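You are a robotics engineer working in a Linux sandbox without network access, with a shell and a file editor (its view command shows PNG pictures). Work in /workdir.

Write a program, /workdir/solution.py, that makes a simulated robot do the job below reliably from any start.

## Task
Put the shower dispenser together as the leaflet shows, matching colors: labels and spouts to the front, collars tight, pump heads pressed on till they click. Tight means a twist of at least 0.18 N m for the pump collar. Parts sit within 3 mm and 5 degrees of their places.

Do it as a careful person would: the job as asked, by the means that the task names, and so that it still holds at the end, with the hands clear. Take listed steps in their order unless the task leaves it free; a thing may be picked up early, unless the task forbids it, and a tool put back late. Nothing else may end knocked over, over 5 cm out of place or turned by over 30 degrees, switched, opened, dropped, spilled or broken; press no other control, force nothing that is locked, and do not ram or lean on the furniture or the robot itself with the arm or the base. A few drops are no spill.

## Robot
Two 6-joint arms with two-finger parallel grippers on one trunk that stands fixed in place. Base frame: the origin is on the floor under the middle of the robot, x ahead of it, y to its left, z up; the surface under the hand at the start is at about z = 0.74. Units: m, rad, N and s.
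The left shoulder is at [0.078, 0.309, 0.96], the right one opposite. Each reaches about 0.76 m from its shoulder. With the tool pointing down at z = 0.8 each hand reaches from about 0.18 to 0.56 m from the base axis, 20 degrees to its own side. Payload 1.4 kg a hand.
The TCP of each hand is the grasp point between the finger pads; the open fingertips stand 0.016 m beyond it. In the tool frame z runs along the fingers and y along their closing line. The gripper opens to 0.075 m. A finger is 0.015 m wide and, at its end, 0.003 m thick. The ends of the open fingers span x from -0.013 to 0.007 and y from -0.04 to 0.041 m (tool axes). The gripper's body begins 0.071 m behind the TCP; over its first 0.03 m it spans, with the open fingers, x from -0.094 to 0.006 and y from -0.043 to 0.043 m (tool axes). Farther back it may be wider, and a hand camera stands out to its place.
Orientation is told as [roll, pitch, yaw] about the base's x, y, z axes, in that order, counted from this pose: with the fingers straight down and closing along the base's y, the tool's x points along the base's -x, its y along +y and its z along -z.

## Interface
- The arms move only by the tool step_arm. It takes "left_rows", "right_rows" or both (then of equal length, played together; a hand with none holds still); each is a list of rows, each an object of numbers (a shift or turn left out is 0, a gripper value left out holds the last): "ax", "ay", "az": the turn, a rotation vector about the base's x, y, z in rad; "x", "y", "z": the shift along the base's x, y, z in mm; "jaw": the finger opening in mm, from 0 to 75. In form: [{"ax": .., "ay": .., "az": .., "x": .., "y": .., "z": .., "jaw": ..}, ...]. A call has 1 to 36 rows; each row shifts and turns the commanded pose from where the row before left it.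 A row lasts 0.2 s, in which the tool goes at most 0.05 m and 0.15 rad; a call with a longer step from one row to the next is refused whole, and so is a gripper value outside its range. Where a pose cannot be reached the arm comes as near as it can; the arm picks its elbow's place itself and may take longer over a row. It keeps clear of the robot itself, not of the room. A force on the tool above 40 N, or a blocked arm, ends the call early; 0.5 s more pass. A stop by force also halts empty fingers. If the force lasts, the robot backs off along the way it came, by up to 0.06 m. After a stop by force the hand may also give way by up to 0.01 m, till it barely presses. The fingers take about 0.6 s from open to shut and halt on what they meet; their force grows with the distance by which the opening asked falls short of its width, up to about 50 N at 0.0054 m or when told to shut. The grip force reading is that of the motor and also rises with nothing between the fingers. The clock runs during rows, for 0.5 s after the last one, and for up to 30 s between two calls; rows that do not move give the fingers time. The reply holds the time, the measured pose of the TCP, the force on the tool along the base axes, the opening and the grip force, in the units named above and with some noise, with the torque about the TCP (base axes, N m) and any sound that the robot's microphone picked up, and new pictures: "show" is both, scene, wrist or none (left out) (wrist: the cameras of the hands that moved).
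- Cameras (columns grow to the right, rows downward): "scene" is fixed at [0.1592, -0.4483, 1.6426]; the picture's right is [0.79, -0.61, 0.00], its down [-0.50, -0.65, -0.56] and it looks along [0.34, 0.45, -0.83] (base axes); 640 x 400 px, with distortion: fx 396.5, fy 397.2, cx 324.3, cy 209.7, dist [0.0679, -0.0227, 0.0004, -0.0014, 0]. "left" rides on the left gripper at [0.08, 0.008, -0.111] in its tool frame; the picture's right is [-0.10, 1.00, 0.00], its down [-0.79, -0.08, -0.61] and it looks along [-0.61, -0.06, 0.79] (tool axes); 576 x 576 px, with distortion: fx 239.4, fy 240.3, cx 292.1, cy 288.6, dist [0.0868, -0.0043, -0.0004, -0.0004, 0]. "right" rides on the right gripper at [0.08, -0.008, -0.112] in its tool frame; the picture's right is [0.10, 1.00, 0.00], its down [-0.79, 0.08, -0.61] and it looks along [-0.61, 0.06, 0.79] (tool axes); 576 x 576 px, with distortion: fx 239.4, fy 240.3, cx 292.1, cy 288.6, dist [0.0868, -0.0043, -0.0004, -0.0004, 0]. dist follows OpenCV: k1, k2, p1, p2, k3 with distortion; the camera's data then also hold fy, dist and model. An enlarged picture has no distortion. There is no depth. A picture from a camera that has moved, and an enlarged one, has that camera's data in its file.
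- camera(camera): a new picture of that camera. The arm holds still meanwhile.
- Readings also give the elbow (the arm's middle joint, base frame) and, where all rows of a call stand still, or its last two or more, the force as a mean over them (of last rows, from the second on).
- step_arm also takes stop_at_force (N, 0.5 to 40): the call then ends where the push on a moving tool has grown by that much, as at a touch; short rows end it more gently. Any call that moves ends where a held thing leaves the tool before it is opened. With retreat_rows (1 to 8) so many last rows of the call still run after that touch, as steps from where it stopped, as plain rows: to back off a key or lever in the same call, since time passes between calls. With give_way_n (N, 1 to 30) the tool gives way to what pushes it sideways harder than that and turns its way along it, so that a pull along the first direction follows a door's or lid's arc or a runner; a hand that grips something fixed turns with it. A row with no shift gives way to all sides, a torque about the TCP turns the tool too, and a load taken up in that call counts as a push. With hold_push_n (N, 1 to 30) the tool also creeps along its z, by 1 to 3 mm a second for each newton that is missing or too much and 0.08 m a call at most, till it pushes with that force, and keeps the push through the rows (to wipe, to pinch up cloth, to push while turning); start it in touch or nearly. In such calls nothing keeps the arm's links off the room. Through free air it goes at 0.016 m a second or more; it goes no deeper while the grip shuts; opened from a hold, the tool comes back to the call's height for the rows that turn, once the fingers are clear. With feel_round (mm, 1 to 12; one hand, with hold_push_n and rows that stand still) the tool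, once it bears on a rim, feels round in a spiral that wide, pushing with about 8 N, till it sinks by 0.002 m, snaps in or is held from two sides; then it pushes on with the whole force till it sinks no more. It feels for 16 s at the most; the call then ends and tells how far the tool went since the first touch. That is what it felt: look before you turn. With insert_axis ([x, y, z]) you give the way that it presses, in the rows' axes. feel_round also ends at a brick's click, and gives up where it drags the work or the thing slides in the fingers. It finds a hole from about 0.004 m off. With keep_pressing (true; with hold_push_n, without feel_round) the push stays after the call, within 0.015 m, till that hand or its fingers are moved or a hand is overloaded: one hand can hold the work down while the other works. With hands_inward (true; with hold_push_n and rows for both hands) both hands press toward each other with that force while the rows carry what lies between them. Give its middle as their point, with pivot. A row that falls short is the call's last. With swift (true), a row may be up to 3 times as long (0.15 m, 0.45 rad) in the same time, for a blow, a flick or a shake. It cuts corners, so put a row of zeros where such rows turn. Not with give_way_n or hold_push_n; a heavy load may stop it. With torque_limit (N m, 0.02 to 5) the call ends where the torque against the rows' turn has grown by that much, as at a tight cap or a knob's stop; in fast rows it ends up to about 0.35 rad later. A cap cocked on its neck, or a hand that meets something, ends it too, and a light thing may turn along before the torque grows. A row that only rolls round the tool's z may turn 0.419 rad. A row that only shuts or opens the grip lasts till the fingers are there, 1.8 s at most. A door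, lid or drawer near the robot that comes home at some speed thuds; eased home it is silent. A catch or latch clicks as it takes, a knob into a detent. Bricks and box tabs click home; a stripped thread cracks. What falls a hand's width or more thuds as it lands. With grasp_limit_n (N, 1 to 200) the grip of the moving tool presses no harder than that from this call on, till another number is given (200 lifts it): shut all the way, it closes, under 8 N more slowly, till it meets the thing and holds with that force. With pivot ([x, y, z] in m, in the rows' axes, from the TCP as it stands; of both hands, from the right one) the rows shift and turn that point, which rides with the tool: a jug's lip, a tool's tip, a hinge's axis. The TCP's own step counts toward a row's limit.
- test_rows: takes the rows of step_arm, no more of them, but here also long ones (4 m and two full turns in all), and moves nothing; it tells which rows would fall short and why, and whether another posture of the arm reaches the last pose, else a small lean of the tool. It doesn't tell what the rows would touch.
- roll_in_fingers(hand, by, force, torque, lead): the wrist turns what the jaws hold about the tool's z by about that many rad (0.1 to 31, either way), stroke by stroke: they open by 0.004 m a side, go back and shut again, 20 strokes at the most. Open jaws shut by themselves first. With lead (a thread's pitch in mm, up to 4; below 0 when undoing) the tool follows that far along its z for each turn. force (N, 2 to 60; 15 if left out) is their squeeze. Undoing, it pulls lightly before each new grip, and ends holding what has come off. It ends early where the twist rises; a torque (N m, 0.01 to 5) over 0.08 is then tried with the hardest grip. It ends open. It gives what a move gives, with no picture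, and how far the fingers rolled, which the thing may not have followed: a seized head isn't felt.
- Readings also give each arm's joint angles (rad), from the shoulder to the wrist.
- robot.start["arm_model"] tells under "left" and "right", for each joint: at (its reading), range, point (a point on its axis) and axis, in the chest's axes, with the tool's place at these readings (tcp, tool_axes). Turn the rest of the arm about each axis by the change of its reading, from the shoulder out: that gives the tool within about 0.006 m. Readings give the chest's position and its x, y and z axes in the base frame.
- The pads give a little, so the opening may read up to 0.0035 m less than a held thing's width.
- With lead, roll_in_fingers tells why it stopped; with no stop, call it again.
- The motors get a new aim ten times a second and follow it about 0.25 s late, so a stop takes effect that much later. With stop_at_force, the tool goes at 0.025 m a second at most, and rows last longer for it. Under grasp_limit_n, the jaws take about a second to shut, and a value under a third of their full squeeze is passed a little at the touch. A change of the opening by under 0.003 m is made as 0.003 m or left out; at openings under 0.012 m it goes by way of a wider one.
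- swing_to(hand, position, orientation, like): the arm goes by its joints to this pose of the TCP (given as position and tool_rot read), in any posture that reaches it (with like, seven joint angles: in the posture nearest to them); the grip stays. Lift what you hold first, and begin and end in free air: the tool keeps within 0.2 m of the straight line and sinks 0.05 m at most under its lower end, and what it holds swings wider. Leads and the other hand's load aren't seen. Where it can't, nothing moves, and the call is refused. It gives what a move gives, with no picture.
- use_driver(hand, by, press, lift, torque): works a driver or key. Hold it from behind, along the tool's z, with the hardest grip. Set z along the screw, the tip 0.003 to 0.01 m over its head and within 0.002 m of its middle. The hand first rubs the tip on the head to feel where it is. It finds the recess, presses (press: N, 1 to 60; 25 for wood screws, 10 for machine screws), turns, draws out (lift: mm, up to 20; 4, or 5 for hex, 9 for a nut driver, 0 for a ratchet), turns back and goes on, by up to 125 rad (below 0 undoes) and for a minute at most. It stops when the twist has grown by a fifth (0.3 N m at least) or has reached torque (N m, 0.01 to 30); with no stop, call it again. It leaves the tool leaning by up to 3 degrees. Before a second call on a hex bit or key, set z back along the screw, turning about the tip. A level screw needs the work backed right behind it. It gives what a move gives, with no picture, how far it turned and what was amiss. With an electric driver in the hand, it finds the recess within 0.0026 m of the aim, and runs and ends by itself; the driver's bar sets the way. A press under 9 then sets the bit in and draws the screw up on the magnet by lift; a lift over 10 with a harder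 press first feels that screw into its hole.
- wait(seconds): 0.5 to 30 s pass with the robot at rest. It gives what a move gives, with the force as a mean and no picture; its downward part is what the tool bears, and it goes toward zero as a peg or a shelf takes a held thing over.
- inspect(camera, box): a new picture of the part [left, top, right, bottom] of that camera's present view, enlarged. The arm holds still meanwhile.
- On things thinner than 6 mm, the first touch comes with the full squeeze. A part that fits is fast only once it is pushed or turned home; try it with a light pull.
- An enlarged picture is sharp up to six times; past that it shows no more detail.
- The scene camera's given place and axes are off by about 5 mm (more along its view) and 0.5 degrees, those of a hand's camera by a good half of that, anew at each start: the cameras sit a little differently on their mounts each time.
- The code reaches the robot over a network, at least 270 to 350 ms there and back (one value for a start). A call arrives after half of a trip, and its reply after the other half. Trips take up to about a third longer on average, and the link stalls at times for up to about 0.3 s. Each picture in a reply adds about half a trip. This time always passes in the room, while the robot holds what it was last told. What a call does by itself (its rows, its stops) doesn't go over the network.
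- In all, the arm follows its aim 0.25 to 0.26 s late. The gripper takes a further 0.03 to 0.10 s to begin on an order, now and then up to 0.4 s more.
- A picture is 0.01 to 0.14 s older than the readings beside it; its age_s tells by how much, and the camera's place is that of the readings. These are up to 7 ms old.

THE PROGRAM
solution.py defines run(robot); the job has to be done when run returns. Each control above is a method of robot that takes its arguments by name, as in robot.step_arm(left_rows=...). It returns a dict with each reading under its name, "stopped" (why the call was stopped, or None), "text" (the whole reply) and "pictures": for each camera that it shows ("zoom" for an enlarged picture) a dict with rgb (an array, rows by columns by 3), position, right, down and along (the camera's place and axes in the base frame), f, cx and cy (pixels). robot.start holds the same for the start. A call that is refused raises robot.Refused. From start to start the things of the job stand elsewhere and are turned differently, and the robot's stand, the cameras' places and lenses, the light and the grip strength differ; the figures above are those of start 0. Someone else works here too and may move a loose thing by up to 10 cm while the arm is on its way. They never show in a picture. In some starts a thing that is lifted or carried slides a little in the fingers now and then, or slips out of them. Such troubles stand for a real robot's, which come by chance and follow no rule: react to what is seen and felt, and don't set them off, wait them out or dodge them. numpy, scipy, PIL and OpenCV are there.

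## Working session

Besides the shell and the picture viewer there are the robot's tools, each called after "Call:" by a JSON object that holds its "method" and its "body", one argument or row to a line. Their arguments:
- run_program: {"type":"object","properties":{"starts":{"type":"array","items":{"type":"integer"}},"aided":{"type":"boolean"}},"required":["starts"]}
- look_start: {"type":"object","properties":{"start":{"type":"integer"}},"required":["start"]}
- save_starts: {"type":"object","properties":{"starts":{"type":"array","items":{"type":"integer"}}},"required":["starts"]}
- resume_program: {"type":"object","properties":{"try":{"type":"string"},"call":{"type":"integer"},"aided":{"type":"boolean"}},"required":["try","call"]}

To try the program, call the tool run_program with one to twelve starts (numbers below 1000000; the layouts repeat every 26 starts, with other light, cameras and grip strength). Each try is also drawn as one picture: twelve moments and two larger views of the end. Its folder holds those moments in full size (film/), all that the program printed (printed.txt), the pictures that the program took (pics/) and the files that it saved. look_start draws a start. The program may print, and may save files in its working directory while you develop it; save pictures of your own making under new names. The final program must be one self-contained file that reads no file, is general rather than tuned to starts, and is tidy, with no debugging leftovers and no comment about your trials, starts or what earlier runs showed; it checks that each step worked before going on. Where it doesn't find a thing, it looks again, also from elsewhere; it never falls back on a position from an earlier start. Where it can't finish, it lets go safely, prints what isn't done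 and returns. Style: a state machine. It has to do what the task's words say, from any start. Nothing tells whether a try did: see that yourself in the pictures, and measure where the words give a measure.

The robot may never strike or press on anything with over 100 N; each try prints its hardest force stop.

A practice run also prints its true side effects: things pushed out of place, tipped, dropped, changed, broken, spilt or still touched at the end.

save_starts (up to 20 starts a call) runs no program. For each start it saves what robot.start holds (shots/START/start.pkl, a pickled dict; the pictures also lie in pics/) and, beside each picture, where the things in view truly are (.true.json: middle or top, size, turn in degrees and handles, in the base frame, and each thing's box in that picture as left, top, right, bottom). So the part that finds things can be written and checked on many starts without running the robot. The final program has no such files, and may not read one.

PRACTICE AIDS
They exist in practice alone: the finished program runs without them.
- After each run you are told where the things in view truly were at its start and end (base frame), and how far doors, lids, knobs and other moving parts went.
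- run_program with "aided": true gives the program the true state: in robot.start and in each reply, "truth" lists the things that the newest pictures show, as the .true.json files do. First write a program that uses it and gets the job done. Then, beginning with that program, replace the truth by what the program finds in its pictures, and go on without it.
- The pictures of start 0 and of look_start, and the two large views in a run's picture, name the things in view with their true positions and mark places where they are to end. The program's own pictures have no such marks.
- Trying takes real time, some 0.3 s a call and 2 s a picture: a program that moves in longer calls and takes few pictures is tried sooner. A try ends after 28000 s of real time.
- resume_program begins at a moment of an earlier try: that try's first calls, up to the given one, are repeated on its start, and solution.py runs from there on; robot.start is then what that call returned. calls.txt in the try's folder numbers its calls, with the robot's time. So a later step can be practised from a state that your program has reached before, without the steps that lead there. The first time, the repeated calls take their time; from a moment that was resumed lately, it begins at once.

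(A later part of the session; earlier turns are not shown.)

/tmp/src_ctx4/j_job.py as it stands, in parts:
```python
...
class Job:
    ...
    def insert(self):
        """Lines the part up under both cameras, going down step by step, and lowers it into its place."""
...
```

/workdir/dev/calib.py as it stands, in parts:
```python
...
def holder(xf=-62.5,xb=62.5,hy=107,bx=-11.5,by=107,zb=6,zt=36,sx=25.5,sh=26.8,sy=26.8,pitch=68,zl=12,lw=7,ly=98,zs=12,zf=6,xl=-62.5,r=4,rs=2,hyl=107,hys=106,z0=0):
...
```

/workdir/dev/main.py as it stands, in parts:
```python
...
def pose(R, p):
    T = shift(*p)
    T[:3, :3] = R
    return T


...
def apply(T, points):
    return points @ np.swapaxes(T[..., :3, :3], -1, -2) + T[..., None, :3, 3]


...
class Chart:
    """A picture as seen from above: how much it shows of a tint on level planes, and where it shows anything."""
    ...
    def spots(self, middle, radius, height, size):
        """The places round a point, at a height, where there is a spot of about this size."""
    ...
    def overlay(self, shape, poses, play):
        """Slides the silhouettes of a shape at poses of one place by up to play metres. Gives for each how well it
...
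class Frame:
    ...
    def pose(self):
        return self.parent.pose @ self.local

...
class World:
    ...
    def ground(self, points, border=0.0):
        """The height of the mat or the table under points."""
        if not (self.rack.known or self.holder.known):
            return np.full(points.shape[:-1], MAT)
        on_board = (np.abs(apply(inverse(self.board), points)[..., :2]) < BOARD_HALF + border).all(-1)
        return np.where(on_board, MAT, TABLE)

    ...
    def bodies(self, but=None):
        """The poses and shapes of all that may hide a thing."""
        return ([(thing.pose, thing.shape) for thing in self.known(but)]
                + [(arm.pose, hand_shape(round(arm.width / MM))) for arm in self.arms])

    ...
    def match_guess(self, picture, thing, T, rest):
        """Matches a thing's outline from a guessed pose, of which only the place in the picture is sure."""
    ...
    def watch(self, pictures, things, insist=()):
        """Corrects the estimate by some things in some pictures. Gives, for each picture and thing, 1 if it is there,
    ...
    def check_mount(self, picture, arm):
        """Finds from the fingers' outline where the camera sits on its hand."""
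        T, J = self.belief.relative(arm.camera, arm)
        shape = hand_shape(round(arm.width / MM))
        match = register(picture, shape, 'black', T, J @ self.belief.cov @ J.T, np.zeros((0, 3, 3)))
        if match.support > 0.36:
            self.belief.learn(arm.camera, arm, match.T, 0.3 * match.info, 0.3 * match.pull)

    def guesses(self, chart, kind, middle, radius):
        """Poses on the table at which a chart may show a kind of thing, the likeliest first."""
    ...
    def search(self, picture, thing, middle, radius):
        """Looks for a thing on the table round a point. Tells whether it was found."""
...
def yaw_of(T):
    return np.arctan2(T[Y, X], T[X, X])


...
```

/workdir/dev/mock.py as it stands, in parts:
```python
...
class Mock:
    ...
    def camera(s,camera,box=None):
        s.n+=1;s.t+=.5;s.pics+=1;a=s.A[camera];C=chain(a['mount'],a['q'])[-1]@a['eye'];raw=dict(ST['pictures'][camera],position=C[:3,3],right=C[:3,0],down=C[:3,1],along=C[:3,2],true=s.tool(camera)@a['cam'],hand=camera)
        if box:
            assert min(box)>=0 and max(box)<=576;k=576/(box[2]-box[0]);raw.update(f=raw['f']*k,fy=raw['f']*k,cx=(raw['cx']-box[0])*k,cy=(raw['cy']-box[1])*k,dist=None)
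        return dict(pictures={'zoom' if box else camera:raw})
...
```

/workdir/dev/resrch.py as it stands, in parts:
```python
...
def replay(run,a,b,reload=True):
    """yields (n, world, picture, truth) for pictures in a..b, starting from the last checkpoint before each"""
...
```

View /workdir/v/a.png

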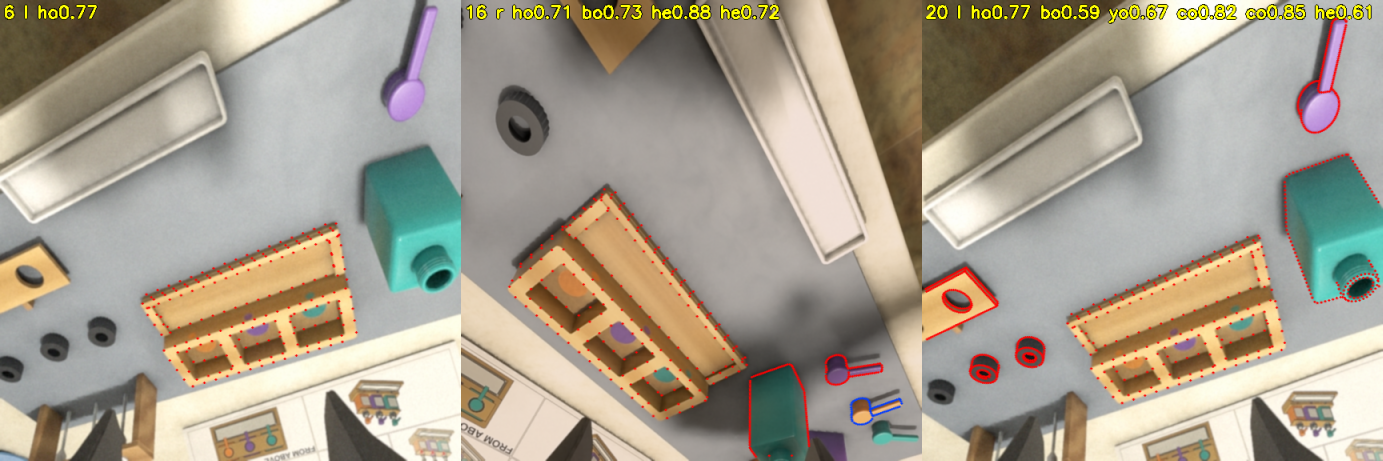

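```bash
cd /workdir && sed -n 140,260p src/c_vision.py; cat src/f_parts.py; cat dev/resrch.py
```

```text
        worth *= np.where(rim[:, None] & (colour[:, 5:-1] < colour[:, 1:-5]).all(2), 0.4, 1.0)
    offsets = steps[3:-3] + np.clip(0.5 * (before - after) / np.minimum(before - 2 * here + after, -1e-9), -0.5, 0.5)
    best = np.argsort(-worth, 1)[:, :6 if reach > 8 else 3]
    return np.take_along_axis(offsets, best, 1), np.take_along_axis(worth, best, 1)


@dataclass
class Match:
    """What a picture says of a pose T: the cost of a twist d from it is d' info d / 2 - pull' d. Support is the share
    of the outline that was found."""
    T: np.ndarray
    info: np.ndarray = None
    pull: np.ndarray = None
    support: float = 0.0
    points: int = 0


def register(picture, shape, tint, T, cov, blockers):
    """Matches a shape's edges to the picture, from many guesses drawn round T with the covariance cov. It allows for
    two flaws of the shape, being a little too fat and too large, so its size says little of how far it is."""
    root = np.linalg.cholesky(cov + 1e-12 * np.eye(6))
    random = np.random.default_rng(0)
    z, scatter = np.zeros(6), np.eye(6)
    for guesses in (70, 12, 1):
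        here = T @ motion(root @ z)
        points, normal, rim = outline(picture, shape, here, blockers)
        if len(points) < 12:
            return Match(T)
        P = apply(here, points)
        uv = picture.project(P)
        gain = np.stack([((picture.project(P + 1e-5 * a) - uv) * normal).sum(1) for a in here[:3, :3].T], 1) / 1e-5
        J = np.c_[gain, np.cross(points, gain)]
        A = J @ root
        doubt = np.percentile(np.sqrt(((A @ scatter) * A).sum(1)), 80)
        blur = picture.f[0] / np.median(P[:, Z]) * 0.2 * MM
        fine = max(0.9, blur)
        offsets, worth = edges_near(picture, tint, uv, normal, rim, int(min(2.8 * doubt + 2 * fine + 1, 70)))
        offsets += (A @ z)[:, None]
        share = min(1.0, 25 / len(points))
        trials = z + random.standard_normal((guesses, 6)) @ np.linalg.cholesky(scatter).T
        trials[0] = z
        for width in np.geomspace(max(fine, 0.45 * doubt), fine, 7):
            near = worth * np.exp(-0.5 * ((offsets - (trials @ A.T)[..., None]) / width) ** 2)
            total = near.sum(2) + 1e-12
            target = (near * offsets).sum(2) / total
            weight = total / (total + 0.2) * share / (0.12 + blur ** 2 + 0.25 * (width - fine) ** 2)
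            H = (A.T * weight[:, None]) @ A + np.eye(6)
            trials = np.linalg.solve(H, ((weight * target) @ A)[..., None])[..., 0]
        count = np.where(rim, 1.0, 0.3)
        count /= (np.abs(normal @ normal.T) ** 8 @ count + 0.15 * count.sum())
        support = near.max(2) @ count / count.sum()
        k = np.argmax(support - 0.006 * (trials ** 2).sum(1))
        misses, z = target[k] - A @ z, trials[k]
        scatter = np.linalg.inv(np.eye(6) + (H[k] - np.eye(6)) * (0.004 if guesses > 12 else 0.1))
    outward = points - points.mean(0)
    flaws = np.c_[0.7 * blur * rim, 0.2 * MM * (gain * outward).sum(1) / length(outward).mean()]
    weighted = (J.T - J.T * weight[k] @ flaws @ np.linalg.solve(flaws.T * weight[k] @ flaws + np.eye(2), flaws.T)) * weight[k]
    return Match(here, weighted @ J, weighted @ misses, support[k], len(points))


class Chart:
    """A picture as seen from above: how much it shows of a tint on level planes, and where it shows anything."""

    def __init__(self, picture, tint, bodies, allowed):
        self.picture, self.allowed, self.eye = picture, allowed, picture.camera.pose[:3, 3]
        self.view = inverse(picture.camera.pose)
        free = np.ones(picture.rgb.shape[:2], np.uint8)
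        for T, shape in bodies:
            for P in (apply(self.view @ T, piece) for piece in shape.pieces):
                if P[:, Z].min() > 0.02:
                    cv2.fillConvexPoly(free, cv2.convexHull(np.int32(np.clip(picture.project(P), -9999, 9999))), 0)
        self.maps = np.dstack([picture.contrast(tint), cv2.erode(free, np.ones((5, 5), np.uint8))]).astype(np.float32)

    def plane(self, xs, ys, height):
        places = np.stack([*np.meshgrid(xs, ys), np.full((len(ys), len(xs)), height)], -1)
        P = apply(self.view, places)
        uv = self.picture.project(P)
        values, free = cv2.split(sample(self.maps, uv))
        seen = free * (self.picture.inside(uv) & (P[..., Z] > 0.05) & self.allowed(places))
        return places, values * seen, seen

    def spots(self, middle, radius, height, size):
        """The places round a point, at a height, where there is a spot of about this size."""
        step = 0.004
        steps = np.arange(-radius - size, radius + size, step)
        places, values, seen = self.plane(middle[X] + steps, middle[Y] + steps, height)
        narrow, wide = (cv2.GaussianBlur(values, (0, 0), s / step) / (cv2.GaussianBlur(seen, (0, 0), s / step) + 0.02)
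                        for s in (0.3 * size, 0.9 * size))
        spot = (narrow - wide) * seen
        peak = (spot > 0.05) & (spot == cv2.dilate(spot, np.ones((7, 7), np.uint8)))
        peak &= length((places - middle)[..., :2]) < radius
        return places[peak][np.argsort(-spot[peak])[:5]]

    def overlay(self, shape, poses, play):
        """Slides the silhouettes of a shape at poses of one place by up to play metres. Gives for each how well it
        stands out where it does so best, and the pose that has it there."""
        centre = apply(poses, shape.centre[None]).mean((0, 1))
        rays = [apply(poses, piece) - self.eye for piece in shape.pieces]
        flat = [(self.eye - centre + r * (centre[Z] - self.eye[Z]) / np.minimum(r[..., Z:], -0.03))[..., :2] for r in rays]
        rim = min(0.25 * shape.radius, 0.008)
        half, cell = 40, (max(np.abs(f).max() for f in flat) + rim) / 40
        slack = int(play / cell)
        steps = np.arange(-half - slack, half + slack + 1) * cell
        _, values, seen = self.plane(centre[X] + steps, centre[Y] + steps, centre[Z])
        band = cv2.getStructuringElement(cv2.MORPH_ELLIPSE, (2 * max(1, round(rim / cell)) + 1,) * 2)
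        found = []
        for k, T in enumerate(poses):
            mask = np.zeros((2 * half + 1,) * 2, np.float32)
            for corners in flat:
                cv2.fillConvexPoly(mask, cv2.convexHull(np.int32((corners[k] / cell + half) * 16)), 1, shift=4)
            inner, inner_seen, outer, outer_seen = (cv2.matchTemplate(image, part / max(part.sum(), 1), cv2.TM_CCORR)
                                                    for part in (mask, cv2.dilate(mask, band) - mask)
                                                    for image in (values, seen))
            score = inner / (inner_seen + 1e-3) - outer / (outer_seen + 1e-3)
            _, best, _, place = cv2.minMaxLoc(score * ramp(inner_seen, 0.25, 1) ** 0.4 * ramp(outer_seen, 0.2, 0.5))
            found.append((best, shift(*(np.array(place) - slack) * cell) @ T))
        return found


# ----------------------------------------------------------------------------------------------------- the parts

PAD = 6 * MM
OVER_RIM, OVER_WAY = 4.5 * MM, 14 * MM
ALL_ROUND = np.arange(0, 360, 10)


def grips(point, headings, leans, width, merit=0.0, slant=0.0, short=0.0):
    """Tool poses in a part's frame that have the pads at a point, or level with it and short of it; the widths that
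    they close on, and their merits."""
    heading, lean = (a.ravel() * DEG for a in np.meshgrid(headings, leans))
    tools = (shift(*np.array(point) * MM) @ turn(Y, slant * DEG) @ turn(Z, heading) @ shift(-short * MM)
             @ leaning(0.0, lean) @ shift(z=-PAD))
    return tools, np.full(len(tools), width * MM), np.full(len(tools), merit)


@dataclass
class Rest:
    """A way to lie on the table: the pose at yaw 0, the yaws to try in a search, how well the pose then holds, and by
    how much better than the usual way it has to match a picture."""
    pose: np.ndarray
    yaws: np.ndarray
    sigma: np.ndarray
    handicap: float = 0.0


def standing(yaws=(0,), height=0.0, sigma=(0.4, 0.25)):
    return Rest(shift(z=height * MM), np.array(yaws) * DEG, spread([60, 60, sigma[0]], [sigma[1], sigma[1], 8]))


def lying(height, tilt=90, roll=0, sigma=(6, 6), handicap=0.0, yaws=range(0, 360, 15)):
    return Rest(shift(z=height * MM) @ turn(Y, tilt * DEG) @ turn(Z, roll * DEG), np.array(yaws) * DEG,
                spread([60, 60, sigma[0]], [sigma[1], sigma[1], 8]), handicap)


@dataclass(eq=False)
class Kind:
    """A kind of part."""
    shape: Shape
    size: float                     # of the spot that it makes in a picture
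    support: float                  # the share of its outline that a picture has to show to find it
    rests: list                     # the ways in which it may lie, the usual one first
    holds: list = field(default_factory=list)       # sets of grips, the best first
    yaws: tuple = (0,)              # at which it may be put in its place
    rims: tuple = ((0, 1),)         # on its way down: the heights at which it meets one, and its leeway there, in mm
    lift: float = 0.05              # how far it is lifted straight up
    drop: float = 0.0               # how far over its place it may be let go
    aside: tuple = (0, 0)           # how far it keeps to the back at its last rim and at its first one, in mm

    def __post_init__(self):
        self.entry = self.rims[0][0] * MM + OVER_WAY
        self.needed = max(0.35, 0.82 * self.support)        # to see it where it is expected
        self.round = len(self.yaws) > 2
        self.foot = self.shape.points[self.shape.points[:, Z] < MM]
        if self.holds:
            holds = [[column[self.leaves_room(*hold[:2])] for column in hold] for hold in self.holds]
            self.grips, self.widths, self.merits = (np.concatenate(column) for column in zip(*holds))
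            self.usual = np.nonzero((self.merits == 0) & (self.grips[:, Z, Z] < -0.6))[0][::3]

    def leaves_room(self, tools, widths):
        """Which grips touch the part with nothing but the ends of the fingers."""
        balls = hand_balls(widths[0] + 2 * MM, 1.0)[TIPS:]
        return (self.shape.distance(apply(tools, balls[:, :3])) - balls[:, 3]).min(1) > -0.5 * MM


UPRIGHT, ANY_LEAN = np.arange(-12, 80, 6), np.arange(-135, 180, 7.5)
SQUARE, FULL_TURN = (0, 90, 180, 270), range(0, 360, 20)
HOLDER = Kind(holder_shape(), 0.12, 0.55, [standing(range(-40, 41, 8), sigma=(0.2, 0.05))],
              [grips((SOCKET_X + 4, y, BLOCK_TOP - 7), (0,), range(0, 43, 6), 14.6) for y in (-PITCH / 2, PITCH / 2)])
RACK = Kind(rack_shape(), 0.07, 0.45, [standing(range(-24, 25, 8), sigma=(0.2, 0.05))])
TROUGH = Kind(trough_shape(), 0.06, 0.54, [standing(range(0, 180, 6))],
              [grips((x, 0, 18.5), (90, 270), UPRIGHT, 2) for x in (-19.5, 19.5)], (0, 180), ((28, 2.5), (6, 1.3)),
              aside=(0.5, -4.5))
BOTTLE = Kind(bottle_shape(), 0.07, 0.45,
              [standing(range(0, 90, 10), sigma=(4, 3)), lying(26), lying(14, 72)]
              + [lying(35, 90, roll, handicap=0.03) for roll in (-22, 22, 45)],
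              [grips((0, 0, 123), ALL_ROUND, ANY_LEAN, 24)]
              + [grips((0, 0, z), SQUARE, ANY_LEAN, 52, -0.7) for z in (30, 55, 85)]
              + [grips((0, 0, z), SQUARE, range(120, 160, 3), 52, merit, short=short)
                 for z, short, merit in ((24, 10, -1.0), (16, 13, -1.4), (9, 16, -2.0), (6, 19, -3.0))], (0,), ((28, 1.2),))
YOKE = Kind(yoke_shape(), 0.06, 0.5, [standing(range(0, 180, 6), 12, (3, 0.4)), standing(range(0, 180, 6))],
            [grips((0, y, 8 - abs(slant) / 4), (90, 270), np.arange(-48, 60, 6), 44, -abs(y) / 300 - (slant / 12) ** 2, slant)
             for y in (0, -34, 34) for slant in (0, -7, 7, -14, 14, -17, 17)], (0, 180), ((22.7, 1.3),), drop=0.008)
PUMP = Kind(pump_shape(), 0.025, 0.42, [lying(2.5, 85, sigma=(3, 2))],
            [grips((0, 0, 126), ALL_ROUND, UPRIGHT, 14), grips((0, 0, 122), ALL_ROUND, ANY_LEAN, 14, -1.5)],
            FULL_TURN, ((108, 3),), 0.125)
COLLAR = Kind(collar_shape(), 0.03, 0.42,
              [standing(), lying(15.7, 90, 0, (0.4, 0.5), 0.06), lying(18, 180, 0, (0.4, 0.25), 0.06, (0,))],
              [grips((0, 0, 15), ALL_ROUND, UPRIGHT, 31), grips((0, 0, 9), ALL_ROUND, ANY_LEAN, 31, -1.5)],
              FULL_TURN, ((42, 3), (8, 1.2)))
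HEAD = Kind(head_shape(), 0.028, 0.48,
            [standing(range(0, 360, 15))] + [lying(11.2, 87, roll, (1, 3), 0.06) for roll in (101, -101)]
            + [lying(4.4, -23.7, 0, (1, 2), 0.03), lying(23, 180, 0, (0.4, 1), 0.06)],
            [grips((0, 0, 19), (-40, -30, -20, -10, 0, 10, 20, 30, 40, 160, 170, 180, 190, 200), UPRIGHT, 25),
             grips((0, 0, 5), (90, 270), ANY_LEAN, 22, -1.5)], (0,), ((14.5, 0.9),))


class Thing(Frame):
    def __init__(self, belief, name, kind, tint):
        super().__init__(belief, Room, np.eye(4), spread(1, 1))
        self.name, self.kind, self.shape, self.tint = name, kind, kind.shape, tint
        self.known = False
        self.label = np.zeros(4)        # how much speaks for the label being on each face
        self.failed = []                # the moves with it that went wrong

    @property
    def points(self):
        return apply(self.pose, self.shape.points)

    @property
    def centre(self):
        return apply(self.pose, self.shape.centre[None])[0]

    @property
    def tilt(self):
        return np.arccos(np.clip(self.pose[Z, Z], -1, 1))

    @property
    def bearers(self):
        """The things that this one rides on, the nearest first."""
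        return [self.parent] + self.parent.bearers if isinstance(self.parent, Thing) else []

    @property
    def mislabelled(self):
        """Whether the label has been seen on another face than the one at -x."""
        return self.label.max() > self.label[0] + 0.5

    def face_label(self):
        if self.mislabelled:
            k = int(np.argmax(self.label))
            self.rename(turn(Z, k * np.pi / 2))
            self.label = np.roll(self.label, -k)


"""searches things anew in recorded pictures: resrch.py RUN a b [name filter]"""
import sys;sys.path.insert(0,'/workdir/dev')
from harness import *
import rec
def replay(run,a,b,reload=True):
    """yields (n, world, picture, truth) for pictures in a..b, starting from the last checkpoint before each"""
    cks=[e for e in entries(f'/workdir/runs/{run}/ck.pkl') if e[0]<=b];truth={};job=None;at=-1
    first=max([e[0] for e in cks if e[0]<a] or [0])
    for n,name,kw,r,_ in entries(f'/workdir/runs/{run}/rec.pkl'):
        if n>b: break
        k={}
        for t in r.get('truth',[]):
            k[t['name']]=k.get(t['name'],-1)+1
            if 'collar' in t['name'] or 'dip' in t['name']: truth[t['name'],tuple(t['centre'])]=t
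            else: truth[t['name']]=t
        if n<=first: continue
        e=[e for e in cks if e[0]<n][-1]
        if e[0]!=at and (reload or job is None): job=loads(e[2]);at=e[0]
        w=job.world
        if name in('step_arm','swing_to'):
            arm=w.arms[int('right_rows' in kw or kw.get('hand')=='right')];arm.command=joints_for(arm.mount,arm.read_pose(r));job.driver.note(r,arm);continue
        if not r.get('pictures'): continue
        arm=w.arms[int(kw['camera']=='right')];p=Picture(list(rec.unpack(r)['pictures'].values())[0],arm.camera);arm.take_view(p.read)
        if n>=a: yield n,job,p,truth
if __name__=='__main__':
    run,a,b=sys.argv[1],int(sys.argv[2]),int(sys.argv[3]);flt=sys.argv[4]
    for n,job,p,truth in replay(run,a,b):
        w=job.world
        for t in w.things:
            if flt not in t.name: continue
            key=KEYS.get(t.name) or KEYS.get(t.name.split()[0]);tt=[x for x in truth.values() if key in x['name']]
            if not tt: continue
            tt=tt[0];saved=w.belief.save();cands=[];mg0=World.match_guess
            def mg(p_,t_,T,rest):
                m=mg0(w,p_,t_,T,rest);cands.append('%d:%.2f'%([r is rest for r in t.kind.rests].index(True),m.support));return m
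            w.match_guess=mg;t0=time.process_time();t.known=False;ok=w.search(p,t,np.array(tt['centre']),.13);del w.match_guess
            print(n,t.name,ok,' '.join(cands),'%.1fs'%(time.process_time()-t0),*(((t.centre-tt['centre'])*1e3).round(),'tilt %.0f/%.0f'%(np.degrees(t.tilt),tt['tilt']),'xz',t.pose[2,:2].round(2)) if ok else ())
            w.belief.restore(saved)
```

```bash
cd /workdir && head -c 1500 runs/021_start13/calls.txt; echo; ls runs/021_start13; cat runs/021_start13/pics/007_zoom.json; cat dev/rec.py; df -h /workdir | tail -1
```

```text
1 0.4 s inspect
2 1.1 s inspect
3 3.5 s step_arm
4 3.9 s inspect
5 6.4 s step_arm
6 7.0 s inspect
7 10.5 s step_arm
8 10.9 s inspect
9 20.3 s step_arm
10 20.7 s inspect
11 23.6 s step_arm
12 24.0 s inspect
13 27.4 s step_arm
14 27.9 s inspect
15 32.0 s step_arm
16 32.4 s inspect
17 35.6 s step_arm
18 36.0 s inspect
19 44.6 s step_arm
20 48.0 s step_arm
21 48.5 s inspect
22 50.7 s step_arm
23 51.1 s inspect
24 53.1 s step_arm
25 54.4 s step_arm
26 56.2 s step_arm
27 56.5 s inspect
28 59.2 s step_arm
29 61.0 s step_arm
30 61.4 s inspect
31 62.0 s inspect
32 64.7 s step_arm
33 65.1 s inspect
34 65.7 s inspect
35 68.0 s step_arm
36 69.8 s step_arm
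37 70.2 s inspect
38 70.9 s inspect
39 73.1 s step_arm
40 73.5 s inspect
41 74.2 s inspect
42 76.2 s step_arm
43 77.8 s step_arm
44 78.2 s inspect
45 78.8 s inspect
46 81.2 s step_arm
47 82.9 s step_arm
48 84.5 s step_arm
49 84.9 s inspect
50 85.5 s inspect
51 87.7 s step_arm
52 89.6 s step_arm
53 90.9 s step_arm
54 92.4 s step_arm
55 92.8 s inspect
56 93.5 s inspect
57 97.5 s step_arm
58 100.3 s step_arm
59 100.8 s inspect
60 102.8 s step_arm
61 103.2 s inspect
62 105.4 s step_arm
63 106.7 s step_arm
64 108.4 s step_arm
65 108.8 s inspect
66 114.4 s step_arm
67 115.1 s inspect
68 115.7 s inspect
69 117.5 s step_arm
70 118.0 s inspect
71 118.7 s inspect
72 121.2 s step_arm
73 122.8 s step_arm
74 123.2 s inspect
75 123.8 s inspect
76 126.2 s step_arm
77 127.7 s step_arm
78 129.3 s step_arm
79 129.6 s inspect
80 130.2 s inspect
81 132.9 s
calls.txt
ck.pkl
film
film.png
log.txt
ov.pkl
pics
printed.txt
rec.pkl
solution.py
{"position": [0.1801, 0.0724, 1.1362], "right": [0.4168, 0.9086, 0.0259], "down": [0.5023, -0.254, 0.8265], "along": [0.7576, -0.3315, -0.5623], "f": 520.5, "cx": 279.8, "cy": 579.1, "age_s": 0.124}"""Development only: records every call and reply."""
import time, pickle, cv2, numpy as np
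def pack(r):
    r = dict(r)
    ps = {}
    for k, p in (r.get('pictures') or {}).items():
        p = dict(p); p['png'] = cv2.imencode('.png', p.pop('rgb'), [cv2.IMWRITE_PNG_COMPRESSION, 1])[1]; ps[k] = p
    r['pictures'] = ps
    return r
def unpack(r):
    r = dict(r); ps = {}
    for k, p in r['pictures'].items():
        p = dict(p); p['rgb'] = cv2.imdecode(p.pop('png'), 1); ps[k] = p
    r['pictures'] = ps
    return r
class Rec:
    def __init__(self, robot, path='rec.pkl'):
        self._r = robot; self.Refused = robot.Refused; self.start = robot.start
        self._f = open(path, 'wb'); self.n = 0; self.tag = None; self.last = robot.start
        self._put('start', {}, robot.start)
    def _put(self, name, kw, r):
        pickle.dump((self.n, name, kw, pack(r), self.tag), self._f); self._f.flush()
    def __getattr__(self, name):
        def call(**kw):
            self.n += 1
            t = time.time(); r = getattr(self._r, name)(**kw); r['real'] = time.time() - t; r['cpu'] = time.process_time()
            self._put(name, kw, r); self.last = r
            return r
        return call
def load(path):
    out = []
    with open(path, 'rb') as f:
        while True:
            try: out.append(pickle.load(f))
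            except EOFError: return out
/dev/vda        252G  5.2G   76G   7% /
```

```bash
cd /workdir && cat > t9.py <<'EOF'
import sys;sys.path.insert(0,'/workdir/dev')
from resrch import *
run='021_start16'
for n,job,p,truth in replay(run,1,21,reload=False):
    w=job.world
    if n<=2: w.check_mount(p,w.arms[n-1]);continue
    if not w.holder.known: print(w.search(p,w.holder,np.array([.5,.05,MAT]),.23));continue
    w.watch([p],[w.holder])
    if n not in(6,16,20): continue
    for nm,al in (('mat',lambda pl: w.ground(pl,-.006)==MAT),('all',w.on_table)):
        ch=Chart(p,'white',w.bodies(w.trough),al)
        mid=apply(w.board,np.array([[-.04,0,0]]))[0]
        print(n,nm,'spots',ch.spots(mid,.18,MAT+.012,.06)[:,:2].round(3).tolist())
        for sc,T,rest in w.guesses(ch,TROUGH,mid,.18):
            m=w.match_guess(p,w.trough,T,rest);th=p.camera.pose@m.T
            print('   %.2f'%sc,T[:2,3].round(3),'%.0f'%np.degrees(yaw_of(T)),'-> %.2f/%d'%(m.support,m.points),th[:2,3].round(3),'%.0f'%np.degrees(yaw_of(th)),'%.2f'%ch.overlay(TROUGH.shape,th[None],0)[0][0])
EOF
python3 t9.py; grep -n "def trough_shape" -A12 src/b_shapes.py
```

```text
True
6 mat spots [[0.494, 0.248], [0.302, 0.004], [0.418, 0.228], [0.502, -0.02], [0.402, -0.0]]
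   0.75 [0.52 0.26] 90 -> 0.22/202 [0.51 0.26] 100 0.47
   0.67 [0.53 0.25] 84 -> 0.20/209 [0.5  0.26] 87 0.60
   0.55 [0.49 0.26] 96 -> 0.21/243 [0.5  0.26] 91 0.57
   0.54 [0.49 0.26] 90 -> 0.15/290 [0.48 0.25] 101 0.37
6 all spots [[0.49, 0.248], [0.418, 0.228], [0.27, 0.208], [0.498, -0.02], [0.406, 0.004]]
   0.55 [0.49 0.26] 96 -> 0.21/243 [0.5  0.26] 91 0.47
   0.54 [0.49 0.26] 96 -> 0.21/242 [0.5  0.26] 91 0.47
   0.54 [0.49 0.26] 90 -> 0.15/290 [0.48 0.25] 101 0.37
   0.51 [0.49 0.26] 90 -> 0.21/210 [0.5  0.26] 90 0.48
   0.37 [ 0.56 -0.09] 54 -> 0.17/155 [ 0.56 -0.09] 54 0.38
16 mat spots [[0.305, 0.145], [0.301, 0.073], [0.413, 0.181], [0.409, 0.001]]
   0.38 [0.3  0.08] 174 -> 0.86/430 [0.3  0.08] -180 0.34
   0.35 [0.36 0.26] 150 -> 0.09/215 [0.36 0.25] 161 0.09
   0.35 [0.3  0.08] 0 -> 0.86/431 [0.3  0.08] 0 0.35
   0.34 [0.31 0.08] 174 -> 0.86/430 [0.3  0.08] -180 0.34
   0.33 [0.35 0.24] 144 -> 0.10/298 [0.35 0.25] 150 0.14
16 all spots [[0.281, 0.193], [0.289, 0.149], [0.289, 0.073], [0.413, 0.181], [0.409, 0.001]]
   0.97 [0.28 0.14] 0 -> 0.33/352 [0.27 0.14] -0 0.92
   0.94 [0.28 0.12] 0 -> 0.41/467 [0.3  0.12] 1 0.13
   0.93 [0.28 0.14] 0 -> 0.34/344 [0.27 0.14] -0 0.88
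   0.61 [0.28 0.24] 174 -> 0.33/194 [0.27 0.25] -180 0.68
   0.60 [0.28 0.15] 174 -> 0.33/335 [0.27 0.14] 180 0.87
20 mat spots [[0.492, 0.24], [0.3, 0.004], [0.416, 0.224], [0.5, -0.024], [0.404, -0.0]]
   0.72 [0.51 0.25] 90 -> 0.24/193 [0.5  0.25] 97 0.46
   0.65 [0.51 0.26] 96 -> 0.22/222 [0.5  0.25] 90 0.56
   0.56 [0.48 0.25] 90 -> 0.16/211 [0.48 0.24] 97 0.40
   0.53 [0.49 0.25] 96 -> 0.22/237 [0.5  0.25] 91 0.64
20 all spots [[0.484, 0.24], [0.264, 0.216], [0.416, 0.224], [0.5, -0.028], [0.404, -0.004]]
   0.55 [0.48 0.25] 90 -> 0.16/214 [0.48 0.24] 98 0.40
   0.54 [0.49 0.25] 96 -> 0.22/239 [0.5  0.26] 90 0.42
   0.52 [0.49 0.25] 96 -> 0.22/203 [0.5  0.25] 93 0.49
   0.52 [0.48 0.25] 90 -> 0.15/213 [0.48 0.24] 98 0.40
   0.47 [0.27 0.16] 0 -> 0.34/374 [0.27 0.16] -1 0.47
110:def trough_shape():
111-    shape = Shape([closed(centred(19, 94, 0, 3), centred(20.5, 95.5, 1.5, 4.5), centred(20.5, 95.5, 15, 4.5),
112-                          centred(18.5, 93.5, 15, 3), centred(18.5, 93.5, 2, 3))])
113-    shape.sharp[:] = False
114-    return shape
115-
116-
117-def yoke_shape():
118-    plate = [centred(21, 99, 0), centred(22, 100, 0), centred(22, 100, 6), centred(21, 99, 6)]
119-    holes = [lathe((14.6, 6), (13.6, 6), (13.6, 0), (14.6, 0), y=y) for y in SOCKETS]
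120-    bars = [(-99.5, -PITCH - 14), (14 - PITCH, -14), (14, PITCH - 14), (PITCH + 14, 99.5)]
121-    fillers = [block(-21.5, 21.5, a, b, 0.1, 5.9) for a, b in bars]
122-    return Shape([plate], holes, fillers + [block(a, a + 7.5, -99.5, 99.5, 0.1, 5.9) for a in (-21.5, 14)])
```

```bash
cd /workdir && grep -E "==|TROUBLE|DONE|search" runs/021_start15/log.txt | cut -c1-130; echo; grep -E "==|TROUBLE|DONE" runs/021_start14/log.txt | tail -32 | cut -c1-130
```

```text
0 0 == survey   cpu 1
4 0    search holder True [ 0.49 -0.07  0.77]
5 0    search trough True [ 0.36 -0.04  0.76]
7 0    search teal bottle True [0.44 0.11 0.81]
7 0    search purple bottle True [0.59 0.2  0.81]
7 0    search orange bottle True [0.43 0.23 0.81]
7 0    search teal head True [0.33 0.24 0.76]
7 0    search purple head True [0.35 0.1  0.76]
7 0    search orange head False 
9 0    search orange head False 
11 0    search orange head False 
13 0    search orange head False 
17 0    search rack True [ 0.56 -0.33  0.8 ]
17 0    search yoke True [ 0.35 -0.32  0.76]
17 0    search collar 1 True [ 0.45 -0.27  0.76]
17 0    search collar 2 True [ 0.45 -0.39  0.76]
17 0    search collar 3 True [ 0.45 -0.33  0.76]
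19 0    search orange head False 
20 0    search orange head False 
22 0    search orange head True [0.33 0.18 0.76]
22 0 == choose   cpu 20
22 0 == approach trough right lean 21 head 10  cpu 20
25 0 == grasp trough right lean 2 head 102  cpu 20
32 60 == carry trough right lean 1 head 103  cpu 20
34 67 == align trough right lean 0 head 90  cpu 21
39 70 == enter trough right lean 1 head 89  cpu 22
40 74 == align trough right lean 1 head 89  cpu 22
56 93 == enter trough right lean 0 head 89  cpu 24
61 99 == align trough right lean 1 head 89  cpu 25
75 113 == enter trough right lean 0 head 89  cpu 27
76 116 == lower trough right lean 1 head 89  cpu 27
76 116 == release trough right lean 1 head 89  cpu 27
78 119 == verify trough right lean 1 head 89  cpu 27
80 119 DONE trough [-0.5 -0.2 -0. ] [ 0.1  0.3 -0.3] ([0.459, -0.07, 0.763], 90.0, 0)
80 119 == choose trough right lean 1 head 89  cpu 27
80 119 == approach orange bottle right lean 1 head 89  cpu 27
83 119 == grasp orange bottle right lean 53 head 49  cpu 27
89 132 == carry orange bottle right lean 50 head 48  cpu 28
91 145 == align orange bottle right lean 51 head 79  cpu 28
107 163 == enter orange bottle right lean 52 head 81  cpu 30
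108 165 == lower orange bottle right lean 51 head 81  cpu 30
109 167 == release orange bottle right lean 51 head 79  cpu 30
111 170 == verify orange bottle right lean 51 head 79  cpu 30
113 170 DONE orange bottle [ 0.5 -0.5 -1.3] [-0.1  0.1 -0.1] ([0.519, -0.138, 0.82], -90.0, 0)
113 170 == choose orange bottle right lean 51 head 79  cpu 30
113 170 == approach purple bottle left lean 45 head -50  cpu 30
117 170 == grasp purple bottle left lean 52 head 54  cpu 31
125 188 == carry purple bottle left lean 51 head 55  cpu 31
126 200 == align purple bottle left lean 51 head -90  cpu 31
128 200 TROUBLE the label of the purple bottle is on another side
128 200 == recover purple bottle left lean 51 head -90  cpu 32
129 203 == choose purple bottle left lean 50 head -90  cpu 32
129 203 == carry purple bottle left lean 50 head -90  cpu 32
131 212 == put_down purple bottle left lean 51 head -60 STAGE cpu 35
133 215 == release purple bottle left lean 52 head -60 STAGE cpu 35
135 218 == verify purple bottle left lean 52 head -60 STAGE cpu 35
136 218 == choose purple bottle left lean 52 head -60 STAGE cpu 35
136 218 == approach teal bottle left lean 52 head -60 STAGE cpu 40
138 218 == grasp teal bottle left lean 7 head 28 STAGE cpu 40
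145 233 == carry teal bottle left lean 7 head 29 STAGE cpu 41
146 249 == put_down teal bottle left lean 7 head -139 STAGE cpu 45
148 251 == release teal bottle left lean 7 head -139 STAGE cpu 45
150 255 == verify teal bottle left lean 7 head -139 STAGE cpu 45
151 255 == choose teal bottle left lean 7 head -139 STAGE cpu 45
151 255 == approach teal bottle right lean 12 head -0  cpu 45
154 255 == grasp teal bottle right lean 29 head 49  cpu 46
162 271 == carry teal bottle right lean 29 head 50  cpu 46
165 286 == align teal bottle right lean 29 head 30  cpu 46
180 302 == enter teal bottle right lean 29 head 29  cpu 48
181 304 == lower teal bottle right lean 28 head 29  cpu 48
182 305 == release teal bottle right lean 30 head 30  cpu 48
184 308 == verify teal bottle right lean 29 head 30  cpu 48
186 308 DONE teal bottle [ 0.4  0.7 -0.9] [ 0.1 -0.2 -0. ] ([0.519, -0.001, 0.82], -90.0, 0)
186 308 == choose teal bottle right lean 29 head 29  cpu 48
186 308 == approach purple bottle right lean 29 head 29  cpu 48
189 308 == grasp purple bottle right lean 21 head 130  cpu 49
197 324 == carry purple bottle right lean 21 head 131  cpu 49
199 338 == align purple bottle right lean 20 head 11  cpu 50
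214 355 == enter purple bottle right lean 21 head 11  cpu 52
215 357 == lower purple bottle right lean 21 head 11  cpu 52
216 359 == release purple bottle right lean 21 head 11  cpu 52
218 361 == verify purple bottle right lean 21 head 11  cpu 52
220 361 DONE purple bottle [-0.5  0.3 -0.8] [ 0.3 -0.   1. ] ([0.518, -0.07, 0.82], -89.0, 0)
220 361 == choose purple bottle right lean 21 head 11  cpu 53

103 173 == verify teal bottle left lean 9 head 99  cpu 24
105 173 DONE teal bottle [-0.4 -0.2 -0.6] [ 0.4 -0.1  0.1] ([0.541, 0.146, 0.82], -90.0, 0)
105 173 == choose teal bottle left lean 9 head 99  cpu 25
105 173 == approach purple bottle left lean 9 head 99 STAGE cpu 30
107 173 == grasp purple bottle left lean 50 head -28 STAGE cpu 30
114 192 == carry purple bottle left lean 48 head -28 STAGE cpu 31
115 207 == put_down purple bottle left lean 50 head -99 STAGE cpu 36
117 209 == release purple bottle left lean 50 head -99 STAGE cpu 36
119 212 == verify purple bottle left lean 50 head -99 STAGE cpu 36
120 212 == choose purple bottle left lean 50 head -99 STAGE cpu 36
120 212 == approach purple bottle left lean 50 head -99  cpu 36
123 212 == grasp purple bottle left lean 25 head -100  cpu 37
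130 227 == carry purple bottle left lean 26 head -100  cpu 37
132 240 == align purple bottle left lean 65 head -80  cpu 38
134 240 TROUBLE the label of the purple bottle is on another side
134 240 == recover purple bottle left lean 65 head -80  cpu 38
135 244 == choose purple bottle left lean 65 head -80  cpu 38
135 244 == carry purple bottle left lean 65 head -80  cpu 38
136 252 == put_down purple bottle left lean 65 head -9 STAGE cpu 41
138 254 == release purple bottle left lean 67 head -9 STAGE cpu 41
140 257 == verify purple bottle left lean 67 head -9 STAGE cpu 41
141 257 == choose purple bottle left lean 67 head -9 STAGE cpu 41
141 257 == approach purple bottle left lean 67 head -9  cpu 42
144 257 == grasp purple bottle left lean 30 head 90  cpu 42
151 271 == carry purple bottle left lean 30 head 91  cpu 42
153 284 == align purple bottle left lean 28 head -69  cpu 43
169 304 == enter purple bottle left lean 29 head -70  cpu 45
170 306 == lower purple bottle left lean 29 head -70  cpu 45
171 307 == release purple bottle left lean 29 head -69  cpu 45
173 310 == verify purple bottle left lean 29 head -69  cpu 45
175 310 DONE purple bottle [-0.8 -0.  -0.6] [ 0.6 -0.2  0.2] ([0.542, 0.078, 0.82], -89.0, 0)
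175 310 == choose purple bottle left lean 29 head -69  cpu 46
```

```bash
cd /workdir && sed -n 286,324p src/j_job.py; cat src/i_driver.py
```

```text
        points = np.vstack([apply(over[-1], thing.shape.points), disc(over[-1, :3, 3], 0.012)])
        self.post(move.arm, points, np.vstack([also, move.arm.joints(over @ move.grip)]))

    def approach(self):
        """Puts one hand's camera on watch and the other hand over the part, and sees that the part is still there."""
        world, move, thing = self.world, self.move, self.step.thing
        arm = move.arm
        tool, height = self.over(thing, move.grip)
        if move.final:
            self.post_at_place(arm.joints(shift(z=height) @ tool))
        self.go(arm, arm.joints(shift(z=height) @ tool), opening(move.width, FINGER_ROOM + 3 * MM))
        thing.loosen(spread([2, 2, 0.1], [0.1, 0.1, 2]), about=thing.shape.centre)
        things = [*thing.bearers[::-1], thing]
        seen = self.look([arm], thing.points, 0.02, *things, insist=things)[0]
        if seen[-1] <= 0:
            gone = things[0] if seen[0] < 0 and things[0] is world.rack else thing
            near, gone.known = gone.centre, False
            if not world.search(self.driver.picture(arm), gone, near, 0.13):
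                self.find(gone, near)
            raise Trouble(f'the {gone.name} was not where it had been seen')
        change = twist_of(inverse(arm.pose) @ shift(z=height) @ thing.pose @ move.grip)
        if length(change[:3]) < 0.025 and length(change[3:]) < 12 * DEG and not thing.mislabelled:
            return self.grasp
        self.step.failures += 1
        return self.choose

    def grasp(self):
        """Takes the part, lifts it, and sees how it sits in the fingers."""
        driver, move, thing = self.driver, self.move, self.step.thing
        arm = move.arm
        tool, height = self.over(thing, move.grip)
        heights = [height] * bool(length((tool - arm.pose)[:2, 3]) > 0.005) + [height - 0.012, 0.004]
        driver.glide(arm, *shift(z=heights) @ tool, jaw=opening(move.width, FINGER_ROOM))
        seen = self.look([arm], thing.points, 0.01, *thing.bearers[::-1], thing, insist=[thing])
        if seen[0, -1] < 0 and self.step.failures % 3 < 2:
            raise Trouble(f'the {thing.name} is not between the fingers')
        driver.settle(arm, thing.pose @ move.grip, (0, 0, PAD), 1.5 * MM)
        driver.set_jaw(arm, max(move.width - SQUEEZE, 0.0))
        if abs(arm.width - move.width) > PAD_GIVE:
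# ------------------------------------------------------------------------------------------- moving and looking

ROW_KEYS = ('x', 'y', 'z', 'ax', 'ay', 'az')
MOST_ROWS, ROW_SHIFT, ROW_TURN = 36, 0.049, 0.147
SCATTER = np.array([0.15, 0.3, 0.3, 0.25, 0.22, 0.2]) * DEG
JOINT_SETS = np.arange(64)[:, None] >> np.arange(6) & 1


class Trouble(Exception):
    """Something did not go as planned; the job takes stock and tries again."""


class Driver:
    """Sends the arms along paths of joint angles, and takes the pictures."""

    def __init__(self, robot, world, planner):
        self.robot, self.world, self.planner = robot, world, planner
        self.reply = robot.start

    def note(self, reply, arm, paused=False):
        self.reply = reply
        for each in self.world.arms:
            each.take_reading(each.read_pose(reply), moved=each is arm)
            each.resting = each.read_pose(reply) if paused or each is not arm else None
            each.width = reply[each.name + '_gripper_width']

    def send(self, arm, commands, jaw=None, **options):
        """Plays joint commands as rows."""
        path = np.vstack([arm.command, within_limits(commands)])
        for _ in range(3):
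            path = resample(path, np.maximum(np.ceil(rows_for(chain(arm.mount, path)[:, -1])), 1))
        while len(path) > 1:
            part, path = path[:MOST_ROWS + 1], path[MOST_ROWS:]
            tools = chain(arm.mount, part)[:, -1]
            steps = np.c_[np.diff(tools[:, :3, 3], axis=0) / MM, rotvec(tools[1:] @ inverse(tools[:-1]))]
            rows = [dict(zip(ROW_KEYS, step)) for step in steps.tolist()]
            if jaw is not None:
                rows[0]['jaw'], arm.jaw = float(jaw / MM), jaw
            reply = self.robot.step_arm(**{arm.name + '_rows': rows}, **options)
            stop = reply['stopped'] or next((key for key in reply if 'out of reach' in key), None)
            arm.command = joints_for(arm.mount, arm.read_pose(reply)) if stop else part[-1]
            self.note(reply, arm, paused=np.abs(steps[-2:]).max() < 1e-6)
            if stop:
                arm.adrift = True
                raise Trouble(f'the {arm.name} arm was stopped: {stop}')

    def follow(self, arm, path, jaw=None, pause=0):
        """Takes the links along a path that starts where they are, and gives them some rows to come to rest."""
        commands = arm.commands(path)
        self.send(arm, np.vstack([commands] + [commands[-1]] * pause), jaw)

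    def travel(self, arm, goal, jaw=None):
        """Goes to some joint angles, slower where there is little room. Tells whether there was a free way."""
        corners = self.planner.route(arm, goal)
        if corners is None:
            return False
        q = resample(corners, np.abs(np.diff(corners, axis=0)).max(1) / 0.04 + 0.01)
        pace = 0.35 + 0.55 * ramp(self.planner.room(arm, q), 0.01, 0.05)
        pace[[0, -1]] = 0.15
        path = resample(q, rows_for(arm.tools(q)) * 2 / (pace[1:] + pace[:-1]) + 1e-3)
        self.follow(arm, path, jaw)
        arm.learn_friction(path)
        return True

    def ease(self, arm):
        """Sets the command anew to where the arm is, after a stop or a push have left it known only roughly."""
        command, arm.adrift = within_limits(arm.link), False
        T = chain(arm.mount, command)[-1]
        angles = Rotation.from_matrix((T @ inverse(DOWN))[:3, :3]).as_euler('xyz')
        reply = self.robot.swing_to(hand=arm.name, position=T[:3, 3].tolist(), orientation=angles.tolist())
        arm.command = command
        self.note(reply, arm)

    def relax(self, arm):
        """Takes back what the commands lead by, so that the arm presses no more."""
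        self.follow(arm, np.array([arm.q, arm.q]))

    def line(self, arm, tools, pace=0.012):
        """The path along straight lines through some tool poses, with so many metres to a row."""
        path, T = [arm.q], arm.pose
        for goal in tools:
            step = twist_of(inverse(T) @ goal)
            rows = int(max(length(step[:3]), 0.2 * length(step[3:])) / pace) + 1
            path += [arm.joints(T @ motion(step * k / rows)) for k in range(1, rows + 1)]
            T = goal
        if arm.margin(np.array(path[1:])).min() < -1.5 * DEG:
            raise Trouble(f'out of the reach of the {arm.name} arm')

    def glide(self, arm, *tools, pace=0.012, jaw=None):
        self.follow(arm, self.line(arm, tools, pace), jaw)

    def nudge(self, arm, tool, points, upright=0.25):
        """A small move that takes points of the tool's frame to where a pose has them; their height counts less.
        Each joint that moves stops a little beside its aim, so it uses as few of them as will do."""
        twists, here = joint_twists(arm.frames), apply(arm.pose, points)
        weights = np.array([1, 1, upright]) / len(points) ** 0.5
        shifts = (twists[:3].T[:, None] + np.cross(twists[3:].T[:, None], here)) * weights
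        J = np.vstack([shifts.reshape(6, -1).T, 0.04 * twists[3:], np.diag(0.012 + 0.04 * length(shifts.reshape(6, -1)))])
        wanted = np.r_[((apply(tool, points) - here) * weights).ravel(), 0.04 * rotvec(tool @ inverse(arm.pose)), [0] * 6]
        steps = np.linalg.pinv(J * JOINT_SETS[:, None]) @ wanted
        cost = length(steps @ J.T - wanted) ** 2 + JOINT_SETS @ (SCATTER * length(J.T)) ** 2
        step = steps[1 + np.argmin(cost[1:])]
        path = np.linspace(arm.q, arm.q + step, 2 + int(np.abs(step).max() / DEG))
        self.follow(arm, path, pause=2)

    def settle(self, arm, tool, point, tolerance):
        """Brings the tool to a pose, till a point of the tool's frame is there."""
        for k in range(5):
            miss = (arm.pose - tool) @ np.r_[point, 1]
            if max(length(miss[:2]), 0.6 * abs(miss[Z])) < tolerance * (1 + 0.1 * k):
                break
            if length(miss) > 0.007:
                self.glide(arm, tool)
            else:
                self.nudge(arm, tool, np.array([point]), 0.6)

    def bear(self, arm, path, force, point):
        """Takes the links along a path while the tool presses down at a point."""
        give = [arm.give_under(q, np.array([0.0, 0.0, -force]), point) for q in path[1:]]
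        self.send(arm, arm.commands(path)[1 - len(path):] + give)

    def push(self, arm, q, force, point):
        """Presses straight down at a point, with the links near some joint angles. Tells whether a click was heard."""
        give = arm.give_under(q, np.array([0.0, 0.0, -force]), point)
        way = unit((arm.tools(q + give) - arm.tools(q))[:3, 3])
        arm.adrift = True
        self.send(arm, arm.commands(np.array([arm.q, q]))[-1:] + give, hold_push_n=force, insert_axis=way.tolist())
        return any(sound in str(self.reply.get('heard')) for sound in ('snap', 'click'))

    def rise(self, arm):
        """Lifts a hand straight up, till it has room or can go no higher."""
        q = arm.joints(shift(z=np.arange(0, 0.15, 0.01)) @ arm.pose)
        roomy = self.planner.gaps(*self.planner.body(arm, q)).min(-1) > 0.018
        enough = roomy[:-1] | (arm.margin(q[1:]) < -DEG)
        top = np.argmax(np.r_[enough, True])
        if top:
            self.follow(arm, np.vstack([arm.q, q[1:top + 1]]))

    def set_jaw(self, arm, jaw, **options):
        self.send(arm, arm.command[None], jaw, **options)

    def picture(self, arm, points=None, border=0.0):
        """A picture from a hand's camera, enlarged to some points with a border round them."""
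        if points is None:
            raw = self.robot.camera(camera=arm.name)['pictures'][arm.name]
        else:
            P = apply(inverse(arm.camera.pose), points)
            uv = np.clip(arm.lens.project(P), 0, arm.lens.size)
            pixels = 4 + border * arm.lens.f[0] / max(np.median(P[:, Z]), 0.05)
            half = np.clip(np.ptp(uv, axis=0).max() / 2 + pixels, 48, arm.lens.size.min() / 2)
            middle = np.clip((uv.min(0) + uv.max(0)) / 2, half, arm.lens.size - half)
            box = np.r_[middle - half, middle + half].round().astype(int).tolist()
            raw = self.robot.inspect(camera=arm.name, box=box)['pictures']['zoom']
        picture = Picture(raw, arm.camera)
        arm.take_view(picture.read)
        return picture


def rows_for(tools):
    """How many rows it takes at the least to get a tool from pose to pose."""
    return np.maximum(length(np.diff(tools[:, :3, 3], axis=0)) / ROW_SHIFT,
                      length(rotvec(tools[1:] @ inverse(tools[:-1]))) / ROW_TURN)
```

```bash
cd /workdir && python3 ov.py 021_start15 7 19 22 s=.8; python3 dev/resrch.py 021_start15 23 24 "orange head" | head; grep -n "orange head\|purple head\|teal head" runs/021_start15/log.txt | head -30
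```

```text
10:7 0    search teal head True [0.33 0.24 0.76]
11:7 0    search purple head True [0.35 0.1  0.76]
12:7 0    search orange head False 
16:9 0    see 9 teal head 0.00/0 d=0.0 0.0deg
17:9 0    see 9 purple head 0.00/0 d=0.0 0.0deg
18:9 0    search orange head False 
22:11 0    see 11 teal head 0.00/0 d=0.0 0.0deg
23:11 0    see 11 purple head 0.00/0 d=0.0 0.0deg
24:11 0    search orange head False 
28:13 0    see 13 teal head 0.00/0 d=0.0 0.0deg
29:13 0    see 13 purple head 0.00/0 d=0.0 0.0deg
30:13 0    search orange head False 
34:15 0    see 15 purple head 0.76/90 d=0.8 0.2deg
46:19 0    see 19 teal head 0.68/123 d=0.3 0.2deg
47:19 0    see 19 purple head 0.54/96 d=0.1 0.1deg
48:19 0    search orange head False 
54:20 0    see 20 teal head 0.62/124 d=0.2 0.1deg
55:20 0    see 20 purple head 0.53/97 d=0.1 0.2deg
56:20 0    search orange head False 
59:22 0    see 22 teal head 0.68/93 d=1.0 0.3deg
60:22 0    see 22 purple head 0.73/72 d=0.2 0.1deg
61:22 0    search orange head True [0.33 0.18 0.76]
```

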